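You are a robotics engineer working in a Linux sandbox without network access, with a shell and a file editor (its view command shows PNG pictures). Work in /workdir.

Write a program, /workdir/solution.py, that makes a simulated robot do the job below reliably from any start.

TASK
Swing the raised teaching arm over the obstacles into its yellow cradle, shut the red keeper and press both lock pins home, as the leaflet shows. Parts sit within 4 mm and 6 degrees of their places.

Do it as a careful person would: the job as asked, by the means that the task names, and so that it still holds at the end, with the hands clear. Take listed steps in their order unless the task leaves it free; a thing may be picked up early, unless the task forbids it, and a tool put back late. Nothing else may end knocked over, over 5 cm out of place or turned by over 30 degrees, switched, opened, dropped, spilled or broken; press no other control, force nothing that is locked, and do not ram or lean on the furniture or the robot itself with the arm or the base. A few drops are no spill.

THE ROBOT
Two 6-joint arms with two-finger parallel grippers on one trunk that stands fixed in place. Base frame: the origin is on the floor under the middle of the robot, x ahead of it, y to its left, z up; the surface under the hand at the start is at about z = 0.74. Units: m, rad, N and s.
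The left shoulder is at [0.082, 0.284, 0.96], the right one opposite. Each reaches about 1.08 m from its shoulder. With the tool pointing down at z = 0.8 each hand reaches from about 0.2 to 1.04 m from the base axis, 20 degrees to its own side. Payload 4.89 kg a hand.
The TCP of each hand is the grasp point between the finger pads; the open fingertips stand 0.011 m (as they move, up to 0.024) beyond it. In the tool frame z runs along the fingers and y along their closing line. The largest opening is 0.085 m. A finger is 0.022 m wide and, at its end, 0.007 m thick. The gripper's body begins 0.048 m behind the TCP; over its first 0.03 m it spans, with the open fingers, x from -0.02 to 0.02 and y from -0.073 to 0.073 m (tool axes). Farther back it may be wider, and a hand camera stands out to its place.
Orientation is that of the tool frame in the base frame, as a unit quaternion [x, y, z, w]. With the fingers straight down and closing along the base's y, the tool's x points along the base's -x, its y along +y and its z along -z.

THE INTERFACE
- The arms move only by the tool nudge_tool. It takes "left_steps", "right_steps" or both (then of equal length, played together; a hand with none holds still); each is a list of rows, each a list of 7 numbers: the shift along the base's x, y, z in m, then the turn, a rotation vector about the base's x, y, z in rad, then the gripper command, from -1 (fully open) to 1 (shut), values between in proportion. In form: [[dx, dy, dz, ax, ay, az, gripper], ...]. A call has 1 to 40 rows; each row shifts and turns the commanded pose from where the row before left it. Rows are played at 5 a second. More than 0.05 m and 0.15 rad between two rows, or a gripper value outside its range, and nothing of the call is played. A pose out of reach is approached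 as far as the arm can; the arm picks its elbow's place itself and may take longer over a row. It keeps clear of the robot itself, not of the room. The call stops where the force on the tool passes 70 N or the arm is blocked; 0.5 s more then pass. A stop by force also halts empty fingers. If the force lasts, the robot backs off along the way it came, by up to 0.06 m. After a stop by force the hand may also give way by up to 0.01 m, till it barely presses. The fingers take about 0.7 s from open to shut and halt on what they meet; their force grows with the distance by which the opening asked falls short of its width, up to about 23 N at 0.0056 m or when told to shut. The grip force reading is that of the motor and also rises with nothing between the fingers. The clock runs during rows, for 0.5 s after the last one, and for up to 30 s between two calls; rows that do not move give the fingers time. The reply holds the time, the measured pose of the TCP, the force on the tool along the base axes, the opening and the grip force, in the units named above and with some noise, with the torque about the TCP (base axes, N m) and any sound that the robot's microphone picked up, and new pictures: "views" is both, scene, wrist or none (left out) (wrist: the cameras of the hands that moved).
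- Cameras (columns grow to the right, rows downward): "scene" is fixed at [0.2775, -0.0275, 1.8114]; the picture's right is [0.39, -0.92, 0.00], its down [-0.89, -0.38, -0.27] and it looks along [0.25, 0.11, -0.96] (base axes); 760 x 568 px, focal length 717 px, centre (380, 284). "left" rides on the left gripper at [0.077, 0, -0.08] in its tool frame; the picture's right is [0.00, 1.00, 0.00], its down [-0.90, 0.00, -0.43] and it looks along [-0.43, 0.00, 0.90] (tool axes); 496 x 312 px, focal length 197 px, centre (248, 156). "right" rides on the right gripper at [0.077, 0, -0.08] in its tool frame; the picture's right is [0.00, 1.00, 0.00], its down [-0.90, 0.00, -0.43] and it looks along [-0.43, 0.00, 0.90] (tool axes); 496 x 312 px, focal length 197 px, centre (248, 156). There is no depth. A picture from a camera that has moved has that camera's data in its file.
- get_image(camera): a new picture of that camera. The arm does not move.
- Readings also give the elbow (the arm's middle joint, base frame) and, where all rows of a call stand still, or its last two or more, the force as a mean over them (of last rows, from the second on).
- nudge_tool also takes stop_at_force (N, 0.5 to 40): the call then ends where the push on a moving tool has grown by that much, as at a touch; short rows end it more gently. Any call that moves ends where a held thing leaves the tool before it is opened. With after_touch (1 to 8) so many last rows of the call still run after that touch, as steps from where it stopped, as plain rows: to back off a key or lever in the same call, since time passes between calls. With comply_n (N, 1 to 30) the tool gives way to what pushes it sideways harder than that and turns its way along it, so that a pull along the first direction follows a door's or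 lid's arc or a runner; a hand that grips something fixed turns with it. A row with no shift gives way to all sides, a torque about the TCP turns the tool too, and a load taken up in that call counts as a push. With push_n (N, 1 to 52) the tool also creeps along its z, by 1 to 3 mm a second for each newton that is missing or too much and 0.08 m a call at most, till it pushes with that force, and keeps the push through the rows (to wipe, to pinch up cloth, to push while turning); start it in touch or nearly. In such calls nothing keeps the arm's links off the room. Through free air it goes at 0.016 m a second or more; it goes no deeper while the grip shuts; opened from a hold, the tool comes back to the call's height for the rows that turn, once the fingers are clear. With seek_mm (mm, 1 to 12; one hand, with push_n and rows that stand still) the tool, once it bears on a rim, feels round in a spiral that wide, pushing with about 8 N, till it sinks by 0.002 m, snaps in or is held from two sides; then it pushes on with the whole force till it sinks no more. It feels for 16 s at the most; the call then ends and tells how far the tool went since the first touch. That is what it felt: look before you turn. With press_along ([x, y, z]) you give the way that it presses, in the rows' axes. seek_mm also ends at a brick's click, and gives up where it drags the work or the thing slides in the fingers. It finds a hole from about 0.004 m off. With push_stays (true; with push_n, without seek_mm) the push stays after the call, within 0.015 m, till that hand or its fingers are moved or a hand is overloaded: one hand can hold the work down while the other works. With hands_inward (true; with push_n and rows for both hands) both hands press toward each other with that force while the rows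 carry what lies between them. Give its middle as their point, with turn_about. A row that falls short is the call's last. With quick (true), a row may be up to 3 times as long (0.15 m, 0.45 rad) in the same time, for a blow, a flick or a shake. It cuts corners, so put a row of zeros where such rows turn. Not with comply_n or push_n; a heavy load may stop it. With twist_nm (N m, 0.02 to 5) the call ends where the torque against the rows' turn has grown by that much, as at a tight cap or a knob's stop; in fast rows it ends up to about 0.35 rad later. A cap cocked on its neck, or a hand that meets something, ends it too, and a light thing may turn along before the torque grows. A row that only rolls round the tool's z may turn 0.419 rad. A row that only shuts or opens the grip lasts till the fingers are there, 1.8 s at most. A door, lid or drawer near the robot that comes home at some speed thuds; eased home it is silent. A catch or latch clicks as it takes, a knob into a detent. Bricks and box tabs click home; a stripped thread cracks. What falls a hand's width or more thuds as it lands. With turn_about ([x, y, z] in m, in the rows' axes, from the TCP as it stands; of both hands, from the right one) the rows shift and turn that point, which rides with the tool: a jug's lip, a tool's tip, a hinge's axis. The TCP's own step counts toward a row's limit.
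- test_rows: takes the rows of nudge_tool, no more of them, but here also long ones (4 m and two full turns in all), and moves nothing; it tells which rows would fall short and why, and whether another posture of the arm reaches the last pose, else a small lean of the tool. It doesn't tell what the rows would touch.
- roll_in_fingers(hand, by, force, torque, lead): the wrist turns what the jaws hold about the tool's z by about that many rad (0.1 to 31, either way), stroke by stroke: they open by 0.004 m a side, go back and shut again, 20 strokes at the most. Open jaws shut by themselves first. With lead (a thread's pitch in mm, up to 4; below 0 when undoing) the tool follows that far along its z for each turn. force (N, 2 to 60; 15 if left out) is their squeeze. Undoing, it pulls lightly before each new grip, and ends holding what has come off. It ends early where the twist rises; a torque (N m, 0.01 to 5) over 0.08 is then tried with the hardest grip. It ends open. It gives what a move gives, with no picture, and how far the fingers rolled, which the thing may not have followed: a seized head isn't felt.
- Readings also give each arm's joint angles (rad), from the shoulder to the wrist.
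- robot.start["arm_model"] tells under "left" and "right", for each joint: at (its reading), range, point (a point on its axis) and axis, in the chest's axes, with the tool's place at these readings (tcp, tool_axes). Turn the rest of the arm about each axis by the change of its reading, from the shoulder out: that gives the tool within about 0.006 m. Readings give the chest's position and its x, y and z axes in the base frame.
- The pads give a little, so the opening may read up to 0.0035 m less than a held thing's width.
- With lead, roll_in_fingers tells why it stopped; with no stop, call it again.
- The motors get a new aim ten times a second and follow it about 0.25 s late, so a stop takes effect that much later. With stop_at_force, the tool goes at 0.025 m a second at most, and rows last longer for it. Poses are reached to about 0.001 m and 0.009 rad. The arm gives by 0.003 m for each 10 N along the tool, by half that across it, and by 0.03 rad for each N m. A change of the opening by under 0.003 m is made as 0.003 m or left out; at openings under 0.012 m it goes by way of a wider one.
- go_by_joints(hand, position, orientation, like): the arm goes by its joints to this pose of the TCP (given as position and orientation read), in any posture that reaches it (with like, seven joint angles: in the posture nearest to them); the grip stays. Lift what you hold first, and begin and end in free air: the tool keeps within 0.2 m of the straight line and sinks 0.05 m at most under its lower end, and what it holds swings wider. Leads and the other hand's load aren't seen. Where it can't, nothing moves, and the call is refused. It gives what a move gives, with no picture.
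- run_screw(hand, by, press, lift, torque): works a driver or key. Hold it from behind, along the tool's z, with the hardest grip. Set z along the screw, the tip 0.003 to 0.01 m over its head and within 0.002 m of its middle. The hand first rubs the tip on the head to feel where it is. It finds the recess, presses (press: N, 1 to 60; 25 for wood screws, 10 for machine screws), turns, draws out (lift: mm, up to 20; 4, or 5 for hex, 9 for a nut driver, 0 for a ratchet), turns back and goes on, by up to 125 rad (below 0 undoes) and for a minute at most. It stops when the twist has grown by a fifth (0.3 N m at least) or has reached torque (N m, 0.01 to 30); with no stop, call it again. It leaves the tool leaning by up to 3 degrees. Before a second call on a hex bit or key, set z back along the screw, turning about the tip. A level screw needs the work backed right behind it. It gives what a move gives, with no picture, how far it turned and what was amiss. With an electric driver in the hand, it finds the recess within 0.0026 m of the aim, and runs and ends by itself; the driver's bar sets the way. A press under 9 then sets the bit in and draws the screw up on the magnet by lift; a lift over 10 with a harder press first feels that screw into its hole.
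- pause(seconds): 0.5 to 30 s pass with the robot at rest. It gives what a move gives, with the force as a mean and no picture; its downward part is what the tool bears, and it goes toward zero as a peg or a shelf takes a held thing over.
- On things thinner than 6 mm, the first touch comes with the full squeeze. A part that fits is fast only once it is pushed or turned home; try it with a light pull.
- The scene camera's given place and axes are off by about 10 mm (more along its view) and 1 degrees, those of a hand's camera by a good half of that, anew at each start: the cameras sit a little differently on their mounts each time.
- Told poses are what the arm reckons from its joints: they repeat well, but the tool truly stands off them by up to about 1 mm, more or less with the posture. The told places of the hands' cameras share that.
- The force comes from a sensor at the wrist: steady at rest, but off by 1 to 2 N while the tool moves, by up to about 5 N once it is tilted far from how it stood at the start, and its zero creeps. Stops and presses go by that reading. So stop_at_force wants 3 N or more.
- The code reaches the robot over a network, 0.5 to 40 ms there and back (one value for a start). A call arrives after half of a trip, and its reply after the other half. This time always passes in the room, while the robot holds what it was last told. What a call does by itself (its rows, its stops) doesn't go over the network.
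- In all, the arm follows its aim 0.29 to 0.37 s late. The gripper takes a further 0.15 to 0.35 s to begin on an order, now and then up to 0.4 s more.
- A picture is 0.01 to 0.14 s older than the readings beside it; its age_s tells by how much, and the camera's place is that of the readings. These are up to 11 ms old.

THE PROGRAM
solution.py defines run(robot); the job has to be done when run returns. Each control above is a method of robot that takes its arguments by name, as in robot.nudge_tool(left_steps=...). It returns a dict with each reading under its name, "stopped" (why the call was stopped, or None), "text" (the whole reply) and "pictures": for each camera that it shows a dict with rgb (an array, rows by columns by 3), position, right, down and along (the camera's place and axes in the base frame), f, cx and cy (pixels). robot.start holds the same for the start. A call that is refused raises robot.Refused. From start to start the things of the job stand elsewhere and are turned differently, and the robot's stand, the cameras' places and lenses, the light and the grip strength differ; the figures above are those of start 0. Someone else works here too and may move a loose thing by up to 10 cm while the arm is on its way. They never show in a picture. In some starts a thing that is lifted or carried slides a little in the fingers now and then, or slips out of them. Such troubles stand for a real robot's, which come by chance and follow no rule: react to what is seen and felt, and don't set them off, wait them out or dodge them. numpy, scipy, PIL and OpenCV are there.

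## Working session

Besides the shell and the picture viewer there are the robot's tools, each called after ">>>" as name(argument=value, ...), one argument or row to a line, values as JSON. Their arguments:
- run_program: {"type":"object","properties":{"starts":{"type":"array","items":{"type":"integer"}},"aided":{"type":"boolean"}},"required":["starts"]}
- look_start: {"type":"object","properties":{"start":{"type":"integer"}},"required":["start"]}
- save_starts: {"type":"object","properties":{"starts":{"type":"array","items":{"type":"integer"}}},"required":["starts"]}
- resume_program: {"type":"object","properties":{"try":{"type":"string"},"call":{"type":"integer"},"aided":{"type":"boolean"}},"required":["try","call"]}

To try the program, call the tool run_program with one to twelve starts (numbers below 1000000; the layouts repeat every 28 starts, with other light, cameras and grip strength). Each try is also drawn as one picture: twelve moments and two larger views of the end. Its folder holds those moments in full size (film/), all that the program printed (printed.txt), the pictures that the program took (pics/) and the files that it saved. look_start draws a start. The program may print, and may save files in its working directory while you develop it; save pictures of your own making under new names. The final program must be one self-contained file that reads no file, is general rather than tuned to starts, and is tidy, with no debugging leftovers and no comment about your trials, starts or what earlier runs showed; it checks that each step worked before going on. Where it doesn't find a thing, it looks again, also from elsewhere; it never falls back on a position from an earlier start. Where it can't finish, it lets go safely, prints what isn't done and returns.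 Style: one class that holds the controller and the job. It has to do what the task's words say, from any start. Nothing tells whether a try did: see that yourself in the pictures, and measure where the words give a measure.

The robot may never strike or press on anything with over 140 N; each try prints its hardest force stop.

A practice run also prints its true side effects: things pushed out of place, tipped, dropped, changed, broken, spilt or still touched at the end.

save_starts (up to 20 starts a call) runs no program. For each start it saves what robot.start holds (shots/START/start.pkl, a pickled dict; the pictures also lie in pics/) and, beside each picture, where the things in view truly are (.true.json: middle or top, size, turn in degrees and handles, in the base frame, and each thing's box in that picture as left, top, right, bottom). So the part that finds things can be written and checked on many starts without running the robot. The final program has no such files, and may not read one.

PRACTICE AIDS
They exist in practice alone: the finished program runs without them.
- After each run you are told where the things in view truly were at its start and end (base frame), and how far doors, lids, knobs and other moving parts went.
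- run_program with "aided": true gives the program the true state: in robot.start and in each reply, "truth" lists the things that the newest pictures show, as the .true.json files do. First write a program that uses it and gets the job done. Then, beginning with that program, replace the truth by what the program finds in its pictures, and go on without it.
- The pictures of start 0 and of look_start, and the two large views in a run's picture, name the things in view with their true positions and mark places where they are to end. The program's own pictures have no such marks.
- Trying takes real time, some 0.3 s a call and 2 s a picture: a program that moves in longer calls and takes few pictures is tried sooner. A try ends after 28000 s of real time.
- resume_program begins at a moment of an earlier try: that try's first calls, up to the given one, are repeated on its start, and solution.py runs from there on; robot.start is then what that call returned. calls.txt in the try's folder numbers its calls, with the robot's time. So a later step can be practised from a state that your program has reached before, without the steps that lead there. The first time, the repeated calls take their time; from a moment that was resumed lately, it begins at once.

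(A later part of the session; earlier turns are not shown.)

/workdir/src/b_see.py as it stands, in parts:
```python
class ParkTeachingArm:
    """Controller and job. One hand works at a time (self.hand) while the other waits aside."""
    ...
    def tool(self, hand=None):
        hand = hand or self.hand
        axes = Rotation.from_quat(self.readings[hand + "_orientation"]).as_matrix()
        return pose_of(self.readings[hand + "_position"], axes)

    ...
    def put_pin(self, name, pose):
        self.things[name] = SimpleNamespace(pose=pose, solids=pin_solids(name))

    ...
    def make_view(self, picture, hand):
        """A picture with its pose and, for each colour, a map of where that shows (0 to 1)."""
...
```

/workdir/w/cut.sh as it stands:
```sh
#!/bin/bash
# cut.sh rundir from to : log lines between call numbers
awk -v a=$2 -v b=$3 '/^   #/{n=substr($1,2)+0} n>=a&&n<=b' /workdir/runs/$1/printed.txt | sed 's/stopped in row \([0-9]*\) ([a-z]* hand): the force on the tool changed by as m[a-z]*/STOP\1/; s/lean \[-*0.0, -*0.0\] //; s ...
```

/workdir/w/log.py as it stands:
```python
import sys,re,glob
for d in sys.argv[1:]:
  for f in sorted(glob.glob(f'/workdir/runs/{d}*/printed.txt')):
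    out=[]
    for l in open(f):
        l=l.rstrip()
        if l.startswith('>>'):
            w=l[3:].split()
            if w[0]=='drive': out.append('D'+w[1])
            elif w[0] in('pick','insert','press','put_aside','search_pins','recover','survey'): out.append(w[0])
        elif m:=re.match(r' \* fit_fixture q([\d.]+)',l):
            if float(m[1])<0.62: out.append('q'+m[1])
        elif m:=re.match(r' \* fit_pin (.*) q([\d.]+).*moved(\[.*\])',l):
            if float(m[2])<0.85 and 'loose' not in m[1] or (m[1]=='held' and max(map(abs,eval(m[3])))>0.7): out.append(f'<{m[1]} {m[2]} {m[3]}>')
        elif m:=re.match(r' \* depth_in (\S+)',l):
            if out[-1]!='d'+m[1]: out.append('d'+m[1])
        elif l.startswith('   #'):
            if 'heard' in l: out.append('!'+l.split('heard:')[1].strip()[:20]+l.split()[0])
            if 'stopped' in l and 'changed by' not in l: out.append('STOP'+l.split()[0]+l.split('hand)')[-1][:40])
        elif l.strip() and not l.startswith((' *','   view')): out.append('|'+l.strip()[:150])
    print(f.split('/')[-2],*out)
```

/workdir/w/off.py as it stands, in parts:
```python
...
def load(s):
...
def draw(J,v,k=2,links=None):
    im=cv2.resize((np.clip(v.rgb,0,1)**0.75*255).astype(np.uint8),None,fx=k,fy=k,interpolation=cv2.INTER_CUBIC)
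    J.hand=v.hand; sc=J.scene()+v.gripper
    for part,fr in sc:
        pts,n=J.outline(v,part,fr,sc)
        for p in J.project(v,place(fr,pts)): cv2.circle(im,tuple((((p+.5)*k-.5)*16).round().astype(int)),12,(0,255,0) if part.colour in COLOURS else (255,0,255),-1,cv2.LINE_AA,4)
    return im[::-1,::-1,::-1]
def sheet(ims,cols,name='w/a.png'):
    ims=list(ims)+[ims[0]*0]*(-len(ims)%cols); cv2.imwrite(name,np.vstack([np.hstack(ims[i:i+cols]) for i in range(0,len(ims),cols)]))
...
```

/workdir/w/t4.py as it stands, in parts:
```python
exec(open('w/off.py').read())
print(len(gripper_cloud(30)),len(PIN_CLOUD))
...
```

>>> run_program(
  starts=[1,2,12,13,17,18],
  aided=true,
)

```text
start 1: the program ran to its end; ended at 621 s after 389 calls; force stops 0; side effects: none; picture: runs/010_start1/film.png
truly, at the start (base frame, m): lock pin middle [0.766, 0.374, 0.763], turned 18.0 degrees; lock pin middle [0.867, -0.03, 0.763], turned 76.0 degrees; teaching arm hand middle [0.689, 0.232, 0.909], turned to -42.0 degrees (shut 0.0, open -42.0); green cylinder middle [0.6, -0.1, 0.775], turned -90.0 degrees; marker cone middle [0.59, 0.02, 0.792], turned -78.0 degrees; teaching arm upper link middle [0.757, 0.045, 0.869], turned to 16.0 degrees (shut 0.0, open 16.0); teaching arm forearm middle [0.726, 0.13, 0.906], turned to 28.0 degrees (shut 0.0, open 28.0); keeper bar middle [0.806, -0.22, 0.832], turned to 90.0 degrees (shut 0.0, open 90.0); wooden pillar middle [0.6, 0.14, 0.782], turned -110.0 degrees; teaching arm turntable middle [0.774, 0.011, 0.786], turned to -160.0 degrees (shut 0.0, open -160.0); pin holder middle [0.79, 0.31, 0.753], turned -90.0 degrees
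truly, at the end (base frame, m): lock pin middle [0.714, 0.01, 0.777], turned 3.0 degrees; lock pin middle [0.748, -0.219, 0.833], turned -97.0 degrees
truly, parts that move: teaching arm hand turns from 0 (shut) to -42 (open) degrees: -42 at the start, -42.6 to 2.1 on the way, 2.1 at the end; teaching arm upper link turns from 0 (shut) to 16 (open) degrees: 16 at the start, 0.3 to 17.3 on the way, 0.3 at the end; teaching arm forearm turns from 0 (shut) to 28 (open) degrees: 28 at the start, -1.8 to 28 on the way, -1.6 at the end; keeper bar turns from 0 (shut) to 90 (open) degrees: 90 at the start, -0 to 90.2 on the way, 0.1 at the end; teaching arm turntable turns from 0 (shut) to -160 (open) degrees: -160 at the start, -160 to 0.2 on the way, 0 at the end
                                                                                                                                                                                                                                                                                                                                                                                                                                                                                                                                                                                                                                                                                                                                                                                                                                                                                                                                                                                                                                                                                                                                                                                                                                                                                                                                                                                                                                                                                                                                                                                                                                                                                           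                                                                                                                                                                                                                                                                                                                                                                                                                                                                                                                                                                                                                                                                                                                                                                                                                                                                                calls 389 pics 38 cpu 13

start 2: the program ran to its end; ended at 433 s after 253 calls; force stops 0; side effects: none; picture: runs/010_start2/film.png
truly, at the start (base frame, m): lock pin middle [0.791, 0.29, 0.763], turned -20.0 degrees; lock pin middle [0.901, -0.267, 0.763], turned 23.0 degrees; teaching arm hand middle [0.689, 0.382, 0.909], turned to -42.0 degrees (shut 0.0, open -42.0); teaching arm forearm middle [0.726, 0.28, 0.906], turned to 28.0 degrees (shut 0.0, open 28.0); teaching arm upper link middle [0.757, 0.195, 0.869], turned to 16.0 degrees (shut 0.0, open 16.0); wooden pillar middle [0.6, 0.29, 0.782], turned -110.0 degrees; marker cone middle [0.59, 0.17, 0.792], turned -78.0 degrees; teaching arm turntable middle [0.774, 0.161, 0.786], turned to -160.0 degrees (shut 0.0, open -160.0); green cylinder middle [0.6, 0.05, 0.775], turned -90.0 degrees; pin holder middle [0.79, -0.26, 0.753], turned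 -90.0 degrees; keeper bar middle [0.806, -0.07, 0.832], turned to 90.0 degrees (shut 0.0, open 90.0); pin holder middle [0.79, 0.46, 0.753], turned -90.0 degrees
truly, at the end (base frame, m): lock pin middle [0.714, 0.16, 0.777], turned -42.0 degrees; lock pin middle [0.748, -0.068, 0.833], turned 38.0 degrees
truly, parts that move: teaching arm hand turns from 0 (shut) to -42 (open) degrees: -42 at the start, -42.5 to 0.8 on the way, 0.6 at the end; teaching arm forearm turns from 0 (shut) to 28 (open) degrees: 28 at the start, -0.9 to 29.2 on the way, -0.9 at the end; teaching arm upper link turns from 0 (shut) to 16 (open) degrees: 16 at the start, 0.3 to 16.2 on the way, 0.3 at the end; teaching arm turntable turns from 0 (shut) to -160 (open) degrees: -160 at the start, -160 to 0.1 on the way, 0 at the end; keeper bar turns from 0 (shut) to 90 (open) degrees: 90 at the start, -0 to 90 on the way, 0 at the end
                                                                                                                                                                                                                                                                                                                                                                                                                                                                                                                                                                                                                                                                                                                                                                                                                                                                                                                                                                                                                                                                                                                                                                                                                                                                                                                                                                                                                                                                                                                         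                                                                                                                                                                                                                                                                                                                                                                                                                                                                                                                                                                                                                                                                                                                                                                                                                                                                                                                                                                                                                                                  calls 253 pics 38 cpu 14

start 12: the program ran to its end; ended at 498 s after 284 calls; force stops 0; side effects: none; picture: runs/010_start12/film.png
truly, at the start (base frame, m): lock pin middle [0.685, 0.176, 0.763], turned -162.0 degrees; lock pin middle [0.608, -0.288, 0.763], turned -170.0 degrees; teaching arm forearm middle [0.626, 0.23, 0.906], turned to 28.0 degrees (shut 0.0, open 28.0); teaching arm hand middle [0.589, 0.332, 0.909], turned to -42.0 degrees (shut 0.0, open -42.0); pin holder middle [0.69, -0.31, 0.753], turned -90.0 degrees; teaching arm upper link middle [0.657, 0.145, 0.869], turned to 16.0 degrees (shut 0.0, open 16.0); keeper bar middle [0.706, -0.12, 0.832], turned to 90.0 degrees (shut 0.0, open 90.0); wooden pillar middle [0.5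, 0.24, 0.782], turned -110.0 degrees; marker cone middle [0.49, 0.12, 0.792], turned -78.0 degrees; teaching arm turntable middle [0.674, 0.111, 0.786], turned to -160.0 degrees (shut 0.0, open -160.0); green cylinder middle [0.5, 0.0, 0.775], turned -90.0 degrees; masking tape middle [0.95, -0.39, 0.752], turned -83.0 degrees
truly, at the end (base frame, m): lock pin middle [0.614, 0.11, 0.777], turned 139.0 degrees; lock pin middle [0.648, -0.118, 0.833], turned -155.0 degrees; wooden pillar middle [0.5, 0.24, 0.782], turned -110.0 degrees
truly, parts that move: teaching arm forearm turns from 0 (shut) to 28 (open) degrees: 28 at the start, -0.4 to 28.1 on the way, -0.2 at the end; teaching arm hand turns from 0 (shut) to -42 (open) degrees: -42 at the start, -42.9 to 0.5 on the way, 0.4 at the end; teaching arm upper link turns from 0 (shut) to 16 (open) degrees: 16 at the start, -0.1 to 16.3 on the way, -0.1 at the end; keeper bar turns from 0 (shut) to 90 (open) degrees: 90 at the start, -0 to 91.3 on the way, 0 at the end; teaching arm turntable turns from 0 (shut) to -160 (open) degrees: -160 at the start, -160 to 0.2 on the way, 0.1 at the end
                                                                                                                                                                                                                                                                                                                                                                                                                                                                                                                                                                                                                                                                                                                                                                                                                                                                                                                                                                                                                                                                                                                                                                                                                                                                          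                                                                                                                                                                                                                                                                                                                                                                                                                                                                                                                                                                                                                                                                                                                                                                                                                                                                                                                                                                                                                                                                                                                                                                                                                                                                                                 calls 284 pics 44 cpu 20

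start 13: the program ran to its end; ended at 428 s after 255 calls; force stops 0; side effects: none; picture: runs/010_start13/film.png
truly, at the start (base frame, m): lock pin middle [0.689, 0.471, 0.763], turned -54.0 degrees; lock pin middle [0.705, -0.113, 0.763], turned 145.0 degrees; teaching arm hand middle [0.589, 0.282, 0.909], turned to -42.0 degrees (shut 0.0, open -42.0); teaching arm forearm middle [0.626, 0.18, 0.906], turned to 28.0 degrees (shut 0.0, open 28.0); keeper bar middle [0.706, -0.17, 0.832], turned to 90.0 degrees (shut 0.0, open 90.0); green cylinder middle [0.5, -0.05, 0.775], turned -90.0 degrees; teaching arm upper link middle [0.657, 0.095, 0.869], turned to 16.0 degrees (shut 0.0, open 16.0); wooden pillar middle [0.5, 0.19, 0.782], turned -110.0 degrees; pin holder middle [0.69, 0.36, 0.753], turned -90.0 degrees; marker cone middle [0.49, 0.07, 0.792], turned -78.0 degrees; teaching arm turntable middle [0.674, 0.061, 0.786], turned to -160.0 degrees (shut 0.0, open -160.0); pin holder middle [0.69, -0.36, 0.753], turned -90.0 degrees
truly, at the end (base frame, m): lock pin middle [0.614, 0.06, 0.777], turned -84.0 degrees; lock pin middle [0.648, -0.168, 0.833], turned -155.0 degrees; wooden pillar middle [0.5, 0.19, 0.782], turned -110.0 degrees
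truly, parts that move: teaching arm hand turns from 0 (shut) to -42 (open) degrees: -42 at the start, -42.5 to 0.4 on the way, 0.4 at the end; teaching arm forearm turns from 0 (shut) to 28 (open) degrees: 28 at the start, -2 to 28.8 on the way, -1.5 at the end; keeper bar turns from 0 (shut) to 90 (open) degrees: 90 at the start, -0 to 90 on the way, 0 at the end; teaching arm upper link turns from 0 (shut) to 16 (open) degrees: 16 at the start, 0.7 to 16 on the way, 0.7 at the end; teaching arm turntable turns from 0 (shut) to -160 (open) degrees: -160 at the start, -160 to 0.3 on the way, 0.2 at the end
                                                                                                                                                                                                                                                                                                                                                                                                                                                                                                                                                                                                                                                                                                                                                                                                                                                                                                                                                                                                                                                                                                                                                                                                                                                                                                                                                                                                                                                                                                                                                                                                                                                                                                                                                                                                                                                         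                                                                                                                                                                                                                                                                                                                                                                                                                                                                                                                                                                                                                                                                                                                  calls 255 pics 39 cpu 14

start 17: the program ran to its end; ended at 488 s after 272 calls; force stops 0; side effects: none; picture: runs/010_start17/film.png
truly, at the start (base frame, m): lock pin middle [0.625, 0.063, 0.759], turned 168.0 degrees; lock pin middle [0.531, -0.116, 0.763], turned -85.0 degrees; teaching arm forearm middle [0.526, 0.13, 0.906], turned to 28.0 degrees (shut 0.0, open 28.0); teaching arm hand middle [0.489, 0.232, 0.909], turned to -42.0 degrees (shut 0.0, open -42.0); teaching arm upper link middle [0.557, 0.045, 0.869], turned to 16.0 degrees (shut 0.0, open 16.0); keeper bar middle [0.606, -0.22, 0.832], turned to 90.0 degrees (shut 0.0, open 90.0); pin holder middle [0.59, 0.31, 0.753], turned -90.0 degrees; teaching arm turntable middle [0.574, 0.011, 0.786], turned to -160.0 degrees (shut 0.0, open -160.0); wooden pillar middle [0.4, 0.14, 0.782], turned -110.0 degrees; green cylinder middle [0.4, -0.1, 0.775], turned -90.0 degrees; pin holder middle [0.59, -0.41, 0.753], turned -90.0 degrees; leaflet middle [0.776, -0.157, 0.873], turned -97.0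 degrees; marker cone middle [0.39, 0.02, 0.792], turned -78.0 degrees; notebook middle [0.85, 0.39, 0.746], turned -97.0 degrees
truly, at the end (base frame, m): lock pin middle [0.514, 0.01, 0.777], turned 99.0 degrees; lock pin middle [0.548, -0.218, 0.833], turned -70.0 degrees; pin holder middle [0.59, 0.31, 0.753], turned -90.0 degrees; pin holder middle [0.59, -0.41, 0.753], turned -90.0 degrees
truly, parts that move: teaching arm forearm turns from 0 (shut) to 28 (open) degrees: 28 at the start, -0.6 to 29.5 on the way, -0.4 at the end; teaching arm hand turns from 0 (shut) to -42 (open) degrees: -42 at the start, -42.5 to 1.9 on the way, 1.7 at the end; teaching arm upper link turns from 0 (shut) to 16 (open) degrees: 16 at the start, -0.3 to 16.3 on the way, -0.3 at the end; keeper bar turns from 0 (shut) to 90 (open) degrees: 90 at the start, -0 to 90.5 on the way, 0 at the end; teaching arm turntable turns from 0 (shut) to -160 (open) degrees: -160 at the start, -160 to 0.1 on the way, 0 at the end
                                                                                                                                                                                                                                                                                                                                                                                                                                                                                                                                                                                                                                                                                                                                                                                                                                                                                                                                                                                                                                                                                                                                                                                                                                                                                                                                                                                                                           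                                                                                                                                                                                                                                                                                                                                                                                                                                                                                                                                                                                                                                                                                                                                                                                                                                                                                                                                                                                                                                                                                                                                                calls 272 pics 42 cpu 25

start 18: the program ran to its end; ended at 490 s after 303 calls; force stops 0; side effects: none; picture: runs/010_start18/film.png
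truly, at the start (base frame, m): lock pin middle [0.563, 0.275, 0.763], turned 133.0 degrees; lock pin middle [0.612, -0.316, 0.763], turned -60.0 degrees; keeper bar middle [0.556, -0.32, 0.832], turned to 90.0 degrees (shut 0.0, open 90.0); teaching arm hand middle [0.439, 0.132, 0.909], turned to -42.0 degrees (shut 0.0, open -42.0); teaching arm forearm middle [0.476, 0.03, 0.906], turned to 28.0 degrees (shut 0.0, open 28.0); teaching arm upper link middle [0.507, -0.055, 0.869], turned to 16.0 degrees (shut 0.0, open 16.0); teaching arm turntable middle [0.524, -0.089, 0.786], turned to -160.0 degrees (shut 0.0, open -160.0); green cylinder middle [0.35, -0.2, 0.775], turned -90.0 degrees; marker cone middle [0.34, -0.08, 0.792], turned -78.0 degrees; leaflet middle [0.805, -0.156, 0.873], turned -95.0 degrees; pin holder middle [0.54, -0.51, 0.753], turned -90.0 degrees; pin holder middle [0.54, 0.21, 0.753], turned -90.0 degrees; wooden pillar middle [0.35, 0.04, 0.782], turned -110.0 degrees
truly, at the end (base frame, m): lock pin middle [0.464, -0.09, 0.777], turned 87.0 degrees; lock pin middle [0.612, -0.316, 0.763], turned -60.0 degrees; keeper bar middle [0.554, -0.318, 0.832], turned to -0.0 degrees (shut 0.0, open 90.0); teaching arm hand middle [0.519, -0.323, 0.81], turned to 0.5 degrees (shut 0.0, open -42.0); teaching arm forearm middle [0.52, -0.225, 0.836], turned to 0.9 degrees (shut 0.0, open 28.0); teaching arm upper link middle [0.52, -0.142, 0.856], turned to -0.8 degrees (shut 0.0, open 16.0); pin holder middle [0.54, -0.51, 0.753], turned -90.0 degrees; leaflet middle [0.805, -0.156, 0.873], turned -95.0 degrees; teaching arm turntable middle [0.516, -0.09, 0.786], turned to -0.1 degrees (shut 0.0, open -160.0); green cylinder middle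 [0.35, -0.2, 0.775], turned -90.0 degrees; masking tape middle [0.8, -0.59, 0.752], turned -83.0 degrees; marker cone middle [0.34, -0.08, 0.792], turned -78.0 degrees; pin holder middle [0.54, 0.21, 0.753], turned -90.0 degrees; wooden pillar middle [0.35, 0.04, 0.782], turned -110.0 degrees
truly, parts that move: keeper bar turns from 0 (shut) to 90 (open) degrees: 90 at the start, -0 to 90 on the way, -0 at the end; teaching arm hand turns from 0 (shut) to -42 (open) degrees: -42 at the start, -42.5 to 0.7 on the way, 0.5 at the end; teaching arm forearm turns from 0 (shut) to 28 (open) degrees: 28 at the start, -0.3 to 28.6 on the way, 0.9 at the end; teaching arm upper link turns from 0 (shut) to 16 (open) degrees: 16 at the start, -0.8 to 16.7 on the way, -0.8 at the end; teaching arm turntable turns from 0 (shut) to -160 (open) degrees: -160 at the start, -160 to 0.2 on the way, -0.1 at the end
                                                                                                                                                                                                                                                                                                                                                                                                                                                                                                                                                                                                                                                                                                                                                                                                                                                                                                                                                                                                                                                                                                                                                                                                                                                                                                                                                                                                                                                                                                                                           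                                                                                                                                                                                                                                                                                                                                                                                                                                                                                                                                                                                                                                                                                                                                                                                                                                                                                                                                                                                                                                calls 303 pics 66 cpu 22
```

```bash
cd /workdir; python w/log.py 010
```

```text
010_start1 survey D0 D3 D2 D1 D4 q0.56 pick insert d4.9 d5.0 d-0.8 d1.0 d-0.8 d0.7 d2.1 d0.8 d4.6 d-0.7 d-1.0 d-0.9 d-0.8 d-1.0 d-0.7 d-0.8 d-0.9 d-0.7 d-0.8 d-1.0 d-0.9 d-0.8 d-0.9 d-0.8 put_aside pick insert d2.4 d5.9 d14.2 press !snap#342 pick insert <held 0.33 [-0.0, 0.0, 0.0]> <held 0.28 [1.3, -0.1, -10.9]> d17.7 d17.9 press !snap#380 |The teaching arm is parked and locked. |calls 389 pics 38 cpu 13
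010_start12 survey D0 pick |Trying again, as no hand can get at the pin. recover D0 D3 D2 D1 D4 q0.61 pick pick insert <held 0.58 [-0.1, -0.1, -0.1]> <held 0.62 [-1.6, -0.1, 2.7]> |Trying again, as the hand met something on its way. recover put_aside pick insert d7.0 d14.5 press !snap#237 pick insert d7.1 d15.2 press !snap#275 |The teaching arm is parked and locked. |calls 284 pics 44 cpu 20
010_start13 survey pick put_aside D0 D3 D2 D1 D4 q0.49 q0.51 pick insert d4.8 d5.8 d14.0 press !snap#210 pick insert d7.7 d15.1 press !snap#246 |The teaching arm is parked and locked. |calls 255 pics 39 cpu 14
010_start17 survey pick put_aside pick |Trying again, as no hand can get at the pin. recover D0 D3 D2 D1 D4 q0.52 pick insert put_aside pick insert <held 0.00 [0.0, 0.0, 0.0]> <held 0.40 [0.4, 0.1, -4.8]> d7.9 d14.6 press !snap#227 pick insert d5.7 d14.9 press !snap#263 |The teaching arm is parked and locked. |calls 272 pics 42 cpu 25
010_start18 survey D0 D3 D2 D1 q0.56 D4 pick |Trying again, as the hand fell short of its goal. recover pick |Trying again, as the hand fell short of its goal. recover pick insert q0.61 d6.1 d15.2 press !snap#187 pick pick pick pick pick pick pick pick pick pick pick pick |Giving up, as it didn't work in 12 tries. Not done: locking the keeper. |calls 303 pics 66 cpu 22
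010_start2 survey D0 D3 D3 D2 D1 q0.56 D4 q0.55 pick insert d6.3 d14.7 press !snap#206 pick insert d6.4 d14.8 press !snap#244 |The teaching arm is parked and locked. |calls 253 pics 38 cpu 14
```

```bash
cd /workdir && w/cut.sh 010_start1 160 186 130; echo; w/cut.sh 010_start1 358 382 130; echo; w/cut.sh 010_start18 146 166 ; w/cut.sh 010_start18 196 215
```

```text
#160 267s l [-5.3,363.7,64.2] yaw 0.0 F [0.4,-0.1,1] gap 30.4  [0,0.4,None,None,None] ([-2,0,41],0)
#161 269s l [-5.5,363.7,55.2] yaw 0.0 F [0.1,0.3,0.7] gap 30.4  [0,0.4,None,None,None] ([-2,0,32],0)
#162 270s l [-4.7,363.6,49.6] yaw 0.0 F [0,0.3,0.4] gap 30.4  [0,0.4,None,None,None] ([-1,0,27],0)
#163 272s l [-4.7,363.7,49.7] yaw 0.0 F [0.1,0.5,0.8] gap 18.0  [0,0.4,None,None,None] ([-1,0,27],0)
#164 274s l [-4.4,363.9,92] yaw 0.0 F [0.5,0.5,0.3] gap 18.0  [0,0.4,None,None,None] ([-1,-0,27],1)
>> insert turntable
#165 278s l [-56.2,-0,106.1] yaw -15.0 F [0.1,0.6,0.1] gap 18.0  [0,0.4,-1.6,1.7,0] ([-1,0,26],0)
view 25 # 167
* fit_pin held q1.00 [-56.6,-0.3,90.3] axis[-0,-0,1] moved[0,-0.3,-0]
* fit_fixture q0.79 ('plate','turntable','keeper') P[769.3,9.9,740] yaw0.04 j[0.05,0.52,-1.59,1.5,0.06]
#168 280s l [-55.9,0.2,96.9] yaw -15.0 F [-0.3,0.3,0.1] gap 18.0  [0,0.4,-1.6,1.7,0] ([-1,-0,27],1)
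#169 281s l [-55.4,-0.2,91.9] yaw -15.0 F [0.2,0.9,0.8] gap 18.0  [0,0.4,-1.6,1.7,0] ([-1,1,27],0)
#170 282s l [-55.3,-0.1,90.1] yaw -15.0 F [0,0.5,0.5] gap 18.0  [0,0.4,-1.6,1.7,0] ([-1,-1,27],0)
#171 285s l [-55.9,-0,80] yaw -15.0 F [-1,1.1,0.6] gap 18.0 STOP13 [0,0.4,-1.6,1.7,0] ([-1,0,27],1)
* depth_in 4.9
#172 286s l [-55.7,-0,86.8] yaw -15.0 F [0.4,1,0.3] gap 18.0  [0,0.4,-1.6,1.7,0] ([-0,0,27],1)
#173 287s l [-56.7,0.3,88.8] yaw -15.0 F [0,0.3,0.4] gap 18.0  [0,0.4,-1.6,1.7,0] ([-0,-0,27],1)
#174 288s l [-56.5,0.5,89.9] yaw -15.0 F [0.2,0.6,0.3] gap 18.0  [0,0.4,-1.6,1.7,0] ([-0,-0,27],1)
#175 289s l [-57.2,-0.4,89.6] yaw -15.0 F [0.7,0.8,0.1] gap 18.0  [0,0.4,-1.6,1.7,0] ([-1,-0,27],1)
#176 292s l [-56.9,0.2,79.9] yaw -15.0 F [1.5,0.1,0.9] gap 18.0 STOP13 [0,0.4,-1.6,1.7,0] ([-1,-0,27],1)
* depth_in 5.0
#177 294s l [-57.5,-0.2,87] yaw -15.0 F [0.4,0.9,0] gap 18.0  [0,0.4,-1.6,1.7,0] ([-1,-0,27],1)
#178 294s l [-55.2,-0.5,88.8] yaw -15.0 F [0.2,0.3,0.3] gap 18.0  [0,0.4,-1.6,1.7,0] ([-1,-0,27],1)
#179 295s l [-55.3,-0.5,88.7] yaw -15.0 F [0.2,0,0.3] gap 18.0  [0,0.4,-1.6,1.7,0] ([-1,-0,27],2)
#180 296s l [-54.1,-0.1,90] yaw -15.0 F [-0.1,0.2,0.4] gap 18.0  [0,0.4,-1.6,1.7,0] ([-2,-0,27],2)
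#181 299s l [-53.6,-0.6,85.7] yaw -15.0 F [0.2,0.6,0.9] gap 18.0 STOP10 [0,0.4,-1.6,1.7,0] ([-1,0,27],1)
* depth_in -0.8
#182 300s l [-53.5,-0.6,92.4] yaw -15.0 F [0.4,0.3,-0.3] gap 18.0  [0,0.4,-1.6,1.7,0] ([-1,-0,26],1)
#183 301s l [-56.9,0.1,91.1] yaw -15.0 F [-0.3,0,-0.2] gap 18.0  [0,0.4,-1.6,1.7,0] ([-1,0,27],1)
#184 302s l [-57.7,0.7,90.3] yaw -15.0 F [0.2,0.6,0] gap 18.0  [0,0.4,-1.6,1.7,0] ([-1,-0,26],2)
#185 303s l [-58.8,0.4,90.2] yaw -15.0 F [0,0.2,-0.1] gap 18.0  [0,0.4,-1.6,1.7,0] ([-0,-0,26],2)
#186 305s l [-57.8,0.2,83.9] yaw -15.0 F [1.1,0.4,0.7] gap 18.0 STOP10 [0,0.4,-1.6,1.7,0] ([-0,0,27],1)
* depth_in 1.0

#358 553s r [115.6,-104.1,125.6] lean [13,-22] yaw 30.0 F [-2.2,0.8,0] gap 29.9  [0,0.3,-1.6,2.1,0]
#359 557s r [97.7,-52.4,83.1] lean [15,-0] yaw 90.0 F [-2.2,0.8,-0.3] gap 29.9  [0,0.3,-1.6,2.1,0] ([4,0,62],0)
view 34 # 361
* fit_pin loose pin 0 q1.00 [97.8,-39.9,33] axis[0,0,1] moved[0.1,0.1,0]
#362 560s r [97.9,-47.6,61.6] lean [15,0] yaw 90.0 F [-1.9,0.4,-0.2] gap 29.9  [0,0.3,-1.6,2.1,0] ([3,-0,40],0)
#363 562s r [98.2,-45.5,53.5] lean [15,-0] yaw 90.0 F [-2,0.4,-0.3] gap 29.9  [0,0.3,-1.6,2.1,0] ([3,1,31],0)
#364 563s r [97.2,-43.8,48.7] lean [15,-0] yaw 90.0 F [-2,0.7,-0.3] gap 29.9  [0,0.3,-1.6,2.1,0] ([4,-1,26],0)
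#365 565s r [97.3,-43.8,48.7] lean [15,-0] yaw 90.0 F [-1.9,0.7,-0.5] gap 18.0  [0,0.3,-1.6,2.1,0] ([4,-0,26],1)
#366 566s r [97.7,-51.8,89.5] lean [15,-0] yaw 90.0 F [-1.9,0.5,-1.2] gap 18.0  [0,0.3,-1.6,2.1,0] ([4,-0,26],0)
>> insert keeper
#367 573s r [-26.4,-228.6,162.6] lean [0,-15] yaw 0.0 F [-0.5,0.1,0.1] gap 18.0  [0,0.3,-1.6,2.1,0] ([3,-1,26],1)
view 35 # 369
* fit_pin held q0.33 [-22.5,-228.5,147] axis[0,-0,1] moved[-0,0,0]
* fit_pin held q0.28 [-22.7,-229.8,136.1] axis[0,0.08,1] moved[1.3,-0.1,-10.9]
* fit_fixture q0.91 ('plate','turntable','keeper') P[769.6,10.5,740.1] yaw0.07 j[0.05,0.52,-1.59,1.5,0.06]
#370 576s r [-24.2,-226.5,159.4] lean [-12,-9] yaw -54.0 F [0.7,-0.4,0] gap 18.0  [0,0.3,-1.6,2.1,0] ([3,0,26],1)
#371 577s r [-22.6,-225.3,158.1] lean [-15,-3] yaw -77.0 F [1,-0.5,0.1] gap 18.0  [0,0.3,-1.6,2.1,0] ([3,-0,26],1)
#372 578s r [-21.9,-225.3,156.7] lean [-15,0] yaw -90.0 F [0.8,-0.3,-0.3] gap 18.0  [0,0.3,-1.6,2.1,0] ([2,0,26],1)
#373 584s r [-21.7,-224.9,134.1] lean [-15,0] yaw -90.0 F [1.4,-0.5,2.6] gap 18.0  [0,0.3,-1.6,2.1,0] ([3,0,26],0)
* depth_in 17.7
* depth_in 17.7
#374 589s r [-22,-225.2,133.9] lean [-15,-0] yaw -90.0 F [2,-1.4,1] gap 18.0  [0,0.3,-1.6,2.1,0] ([3,0,26],1)
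* depth_in 17.9
#375 591s r [-21.9,-225.2,133.9] lean [-15,-0] yaw -90.0 F [1.2,-0.5,0.1] gap 30.4  [0,0.3,-1.6,2.1,0] ([0,-3,26],8)
#376 592s r [-22.5,-215.7,168.4] lean [-15,-0] yaw -90.0 F [1,-0.7,-0.3] gap 30.4  [0,0.3,-1.6,2.1,0.1] ([0,-2,62],9)
>> press keeper
#377 596s r [-22,-229,175.8] yaw 0.0 F [-0.1,0,-0.3] gap 30.4  [0,0.3,-1.6,2.1,0.1] ([2,-2,67],9)
#378 598s r [-22,-229,175.8] yaw 0.0 F [-0.4,0,-0.3] gap 0.0  [0,0.3,-1.6,2.1,0.1] ([2,-2,67],9)
#379 599s r [-22.2,-228.7,159] yaw -0.0 F [-0.5,-0.1,0.1] gap 0.0  [0,0.3,-1.6,2.1,0.1] ([2,-3,50],9)
#380 606s r [-19.6,-227.1,140.8] lean [-0,-1] yaw 0.0 F [1.9,4.7,22.1] gap 0.0  [0,0.3,-1.6,2.1,0.9] ([4,-3,47],5) heard: snap
#381 608s r [-24.7,-230.5,159.3] lean [-0,1] yaw -0.0 F [-0.3,-0.2,-0.5] gap 0.0  [0,0.3,-1.6,2.1,0.1] ([-4,1,66],1)
#382 609s r [-24.7,-230.4,159.3] lean [-0,1] yaw -0.0 F [-0.3,-0.2,-0.7] gap 29.9  [0,0.3,-1.6,2.1,0.1] ([-4,1,66],1)

#146 251s r [19.1,-258.4,191.4] lean [12,-22] yaw 30.0 F [-0.9,0.5,-1.5] gap 36.0  [-0.1,-0.8,0.9,0.5,-0]
view 21 # 148
* fit_fixture q0.81  P[519.5,-89.7,739.8] yaw0.07 j[-0.2,-0.56,1.18,-0.71,-0.01] (0.2s)
* fit_fixture q0.63 ['hand'] P[519.5,-89.7,739.8] yaw0.07 j[-0.2,-0.56,1.18,-0.71,-0.01]
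* fit_fixture q0.79 ['keeper'] P[519.5,-89.7,739.8] yaw0.07 j[-0.2,-0.56,1.18,-0.71,-0.01]
>> lock turntable
>> pick loose pin 1 turntable
* plan_pick ('right',[-0,0,0,45]) (0.1s)
>> inspect loose pin 1
#149 258s r [69.2,300,123.7] yaw 0.0 F [-1.3,0.3,-0.3] gap 36.0  [-0.1,-0.8,0.9,None,None]
view 22 # 151
#152 261s r [37.6,399.8,125.1] lean [0,-19] yaw 0.0 F [-0.5,-0.7,-0.1] gap 36.0  [-0.1,None,None,None,None]
Trying again,as the hand fell short of its goal.
>> recover
#153 262s r [37.2,399.8,128.3] lean [0,-19] yaw 0.0 F [-0.5,-0.4,-0.9] gap 36.0  [-0.1,None,None,None,None]
>> lock turntable
>> pick loose pin 1 turntable
* plan_pick ('right',[-0,0,0,45]) (0.1s)
>> inspect loose pin 1
#154 264s r [68.1,300.1,124.2] yaw -0.0 F [-1.1,0.5,-0.6] gap 36.0  [-0.1,-0.8,0.9,None,None]
view 23 # 156
#157 268s r [37.3,360.3,124.7] lean [-11,-18] yaw -25.0 F [-0.6,-1.6,0.5] gap 36.0  [-0.1,-0.8,None,None,None]
Trying again,as the hand fell short of its goal.
>> recover
#158 269s r [36.4,360.7,128.1] lean [-11,-18] yaw -25.0 F [-0.3,-1.5,-0.2] gap 36.0  [-0.1,-0.8,None,None,None]
>> lock turntable
>> pick loose pin 1 turntable
* plan_pick ('right',[-0,0,0,45]) (0.1s)
>> inspect loose pin 1
#159 272s r [68.3,299.6,123.7] yaw -0.0 F [-1.7,0.2,0] gap 36.0  [-0.1,-0.8,0.9,None,None]
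view 24 # 161
#162 276s r [56.7,342.9,123.7] yaw -60.0 F [-1,-0.1,-0.8] gap 36.0  [-0.1,-0.8,None,None,None]
view 25 # 164
* spot_pin_heads [[43.7,364,35.4]] true [([43.5,364.7,23.2],0),([92.5,-226.3,23.2],0)]
* fit_pin loose pin 1 q0.92 [43.8,364.3,33.1] axis[0,0,1] moved[0.1,0.3,-2.3]
* plan_pick ('right',[-0,0,0,45]) (0.1s)
#165 279s r [56.7,342.8,123.8] yaw -60.0 F [-1.1,0,-0.6] gap 30.1  [-0.1,-0.8,None,None,None]
#166 284s r [43.6,363.8,85.5] yaw 45.0 F [-1.1,0,0.3] gap 30.1  [-0.1,-0.8,None,None,None] ([-1,1,62],0)
view 26 # 168
* fit_pin loose pin 1 q0.97 [43.8,364.2,33.1] axis[0,0,1] moved[0,-0.1,0]
#196 339s r [121.6,-162,118.7] yaw -0.0 F [-0.9,0,-0.3] gap 30.1  [-0.1,-0.8,0.9,0.5,-0]
view 30 # 198
#199 342s r [120.9,-292.2,118.8] yaw 0.0 F [-0.8,1.1,-0.9] gap 30.1  [-0.1,-0.8,0.9,0.5,-0]
view 31 # 201
* spot_pin_heads [[92.2,-226.3,34.4]] true [([-55.7,-0.1,37],0),([92.3,-226.1,23],0)]
* fit_pin loose pin 0 q0.96 [92.3,-226.4,33.3] axis[0,0,1] moved[0.1,-0.1,-1]
* plan_pick ('right',[-0.07,0.25,0,15]) (0.3s)
#202 347s r [105.1,-222.6,83.6] lean [-4,14] yaw 15.0 F [-1.1,0.2,0.2] gap 30.1  [-0.1,-0.8,0.9,0.5,-0] ([-3,0,62],0)
view 32 # 204
* fit_pin loose pin 0 q0.00 [92.3,-226.4,33.3] axis[0,0,1] moved[0,0,0]
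>> lock keeper
>> pick loose pin 0 keeper
* plan_pick ('right',[-0.07,0.25,0,15]) (0.2s)
>> inspect loose pin 0
#205 352s r [117.4,-161.8,123.4] yaw -0.0 F [-0.9,0.5,-0.4] gap 30.1  [-0.1,-0.8,0.9,0.5,-0]
view 33 # 207
#208 355s r [117.9,-291.3,123.3] yaw -0.0 F [-1.2,1,-1.2] gap 30.1  [-0.1,-0.8,0.9,0.5,-0]
view 34 # 210
* spot_pin_heads [[92.5,-226.4,33.8]] true [([-55.7,-0.1,37],0),([92.3,-226.1,23],0)]
* fit_pin loose pin 0 q0.95 [92.5,-226.2,33.3] axis[0,0,1] moved[-0.1,0.1,-0.5]
* plan_pick ('right',[-0.07,0.25,0,15]) (0.2s)
#211 360s r [105.2,-222.2,83] lean [-4,14] yaw 15.0 F [-1.1,1.2,-0.3] gap 30.1  [-0.1,-0.8,0.9,0.5,-0] ([-2,-0,61],0)
view 35 # 213
* fit_pin loose pin 0 q0.00 [92.5,-226.2,33.3] axis[0,0,1] moved[0,0,0]
>> lock keeper
>> pick loose pin 0 keeper
* plan_pick ('right',[-0.07,0.25,0,15]) (0.2s)
>> inspect loose pin 0
#214 365s r [117.9,-161.3,124] yaw -0.0 F [-0.8,0.3,-0.3] gap 30.1  [-0.1,-0.8,0.9,0.5,-0]
view 36 # 216
```

```bash
cd /workdir && cat >> w/off.py <<'E'
def views(run):
    return pickle.load(open(f'runs/{run}/views.pkl','rb'))
def restore(D,i,state=None):
    d=D[i]; e=D[i if state is None else state]
    J=ParkTeachingArm(SimpleNamespace(start=d['readings'])); J.hand=d['hand']
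    J.plate,J.mount,J.joints,J.held,J.things=dict(e['plate']),dict(e['mount']),e['joints'].copy(),e['held'],{n:SimpleNamespace(**vars(t)) for n,t in e['things'].items()}
    return J,J.make_view(d['picture'],d['hand'])
E
cat > w/show.py <<'E'
exec(open('w/off.py').read())
ims=[]
for a in sys.argv[3:]:
    r,i=a.split(':'); D=views(r); i=int(i) if i[0]!='#' else min(range(len(D)),key=lambda k:abs(D[k]['n']-int(i[1:])))
    J,v=restore(D,i)
    if J.held is not None: J.put_pin('held',v.tool@J.held)
    if sys.argv[2]=='z': ims.append(draw(J,v,4)[160:760,742:1242])
    else: ims.append(draw(J,v,int(sys.argv[2])))
sheet(ims,int(sys.argv[1]))
E
python w/show.py 4 z 010_start1:#172 010_start1:#370 010_start12:#188 010_start17:#218
```

```text
(no output)
```

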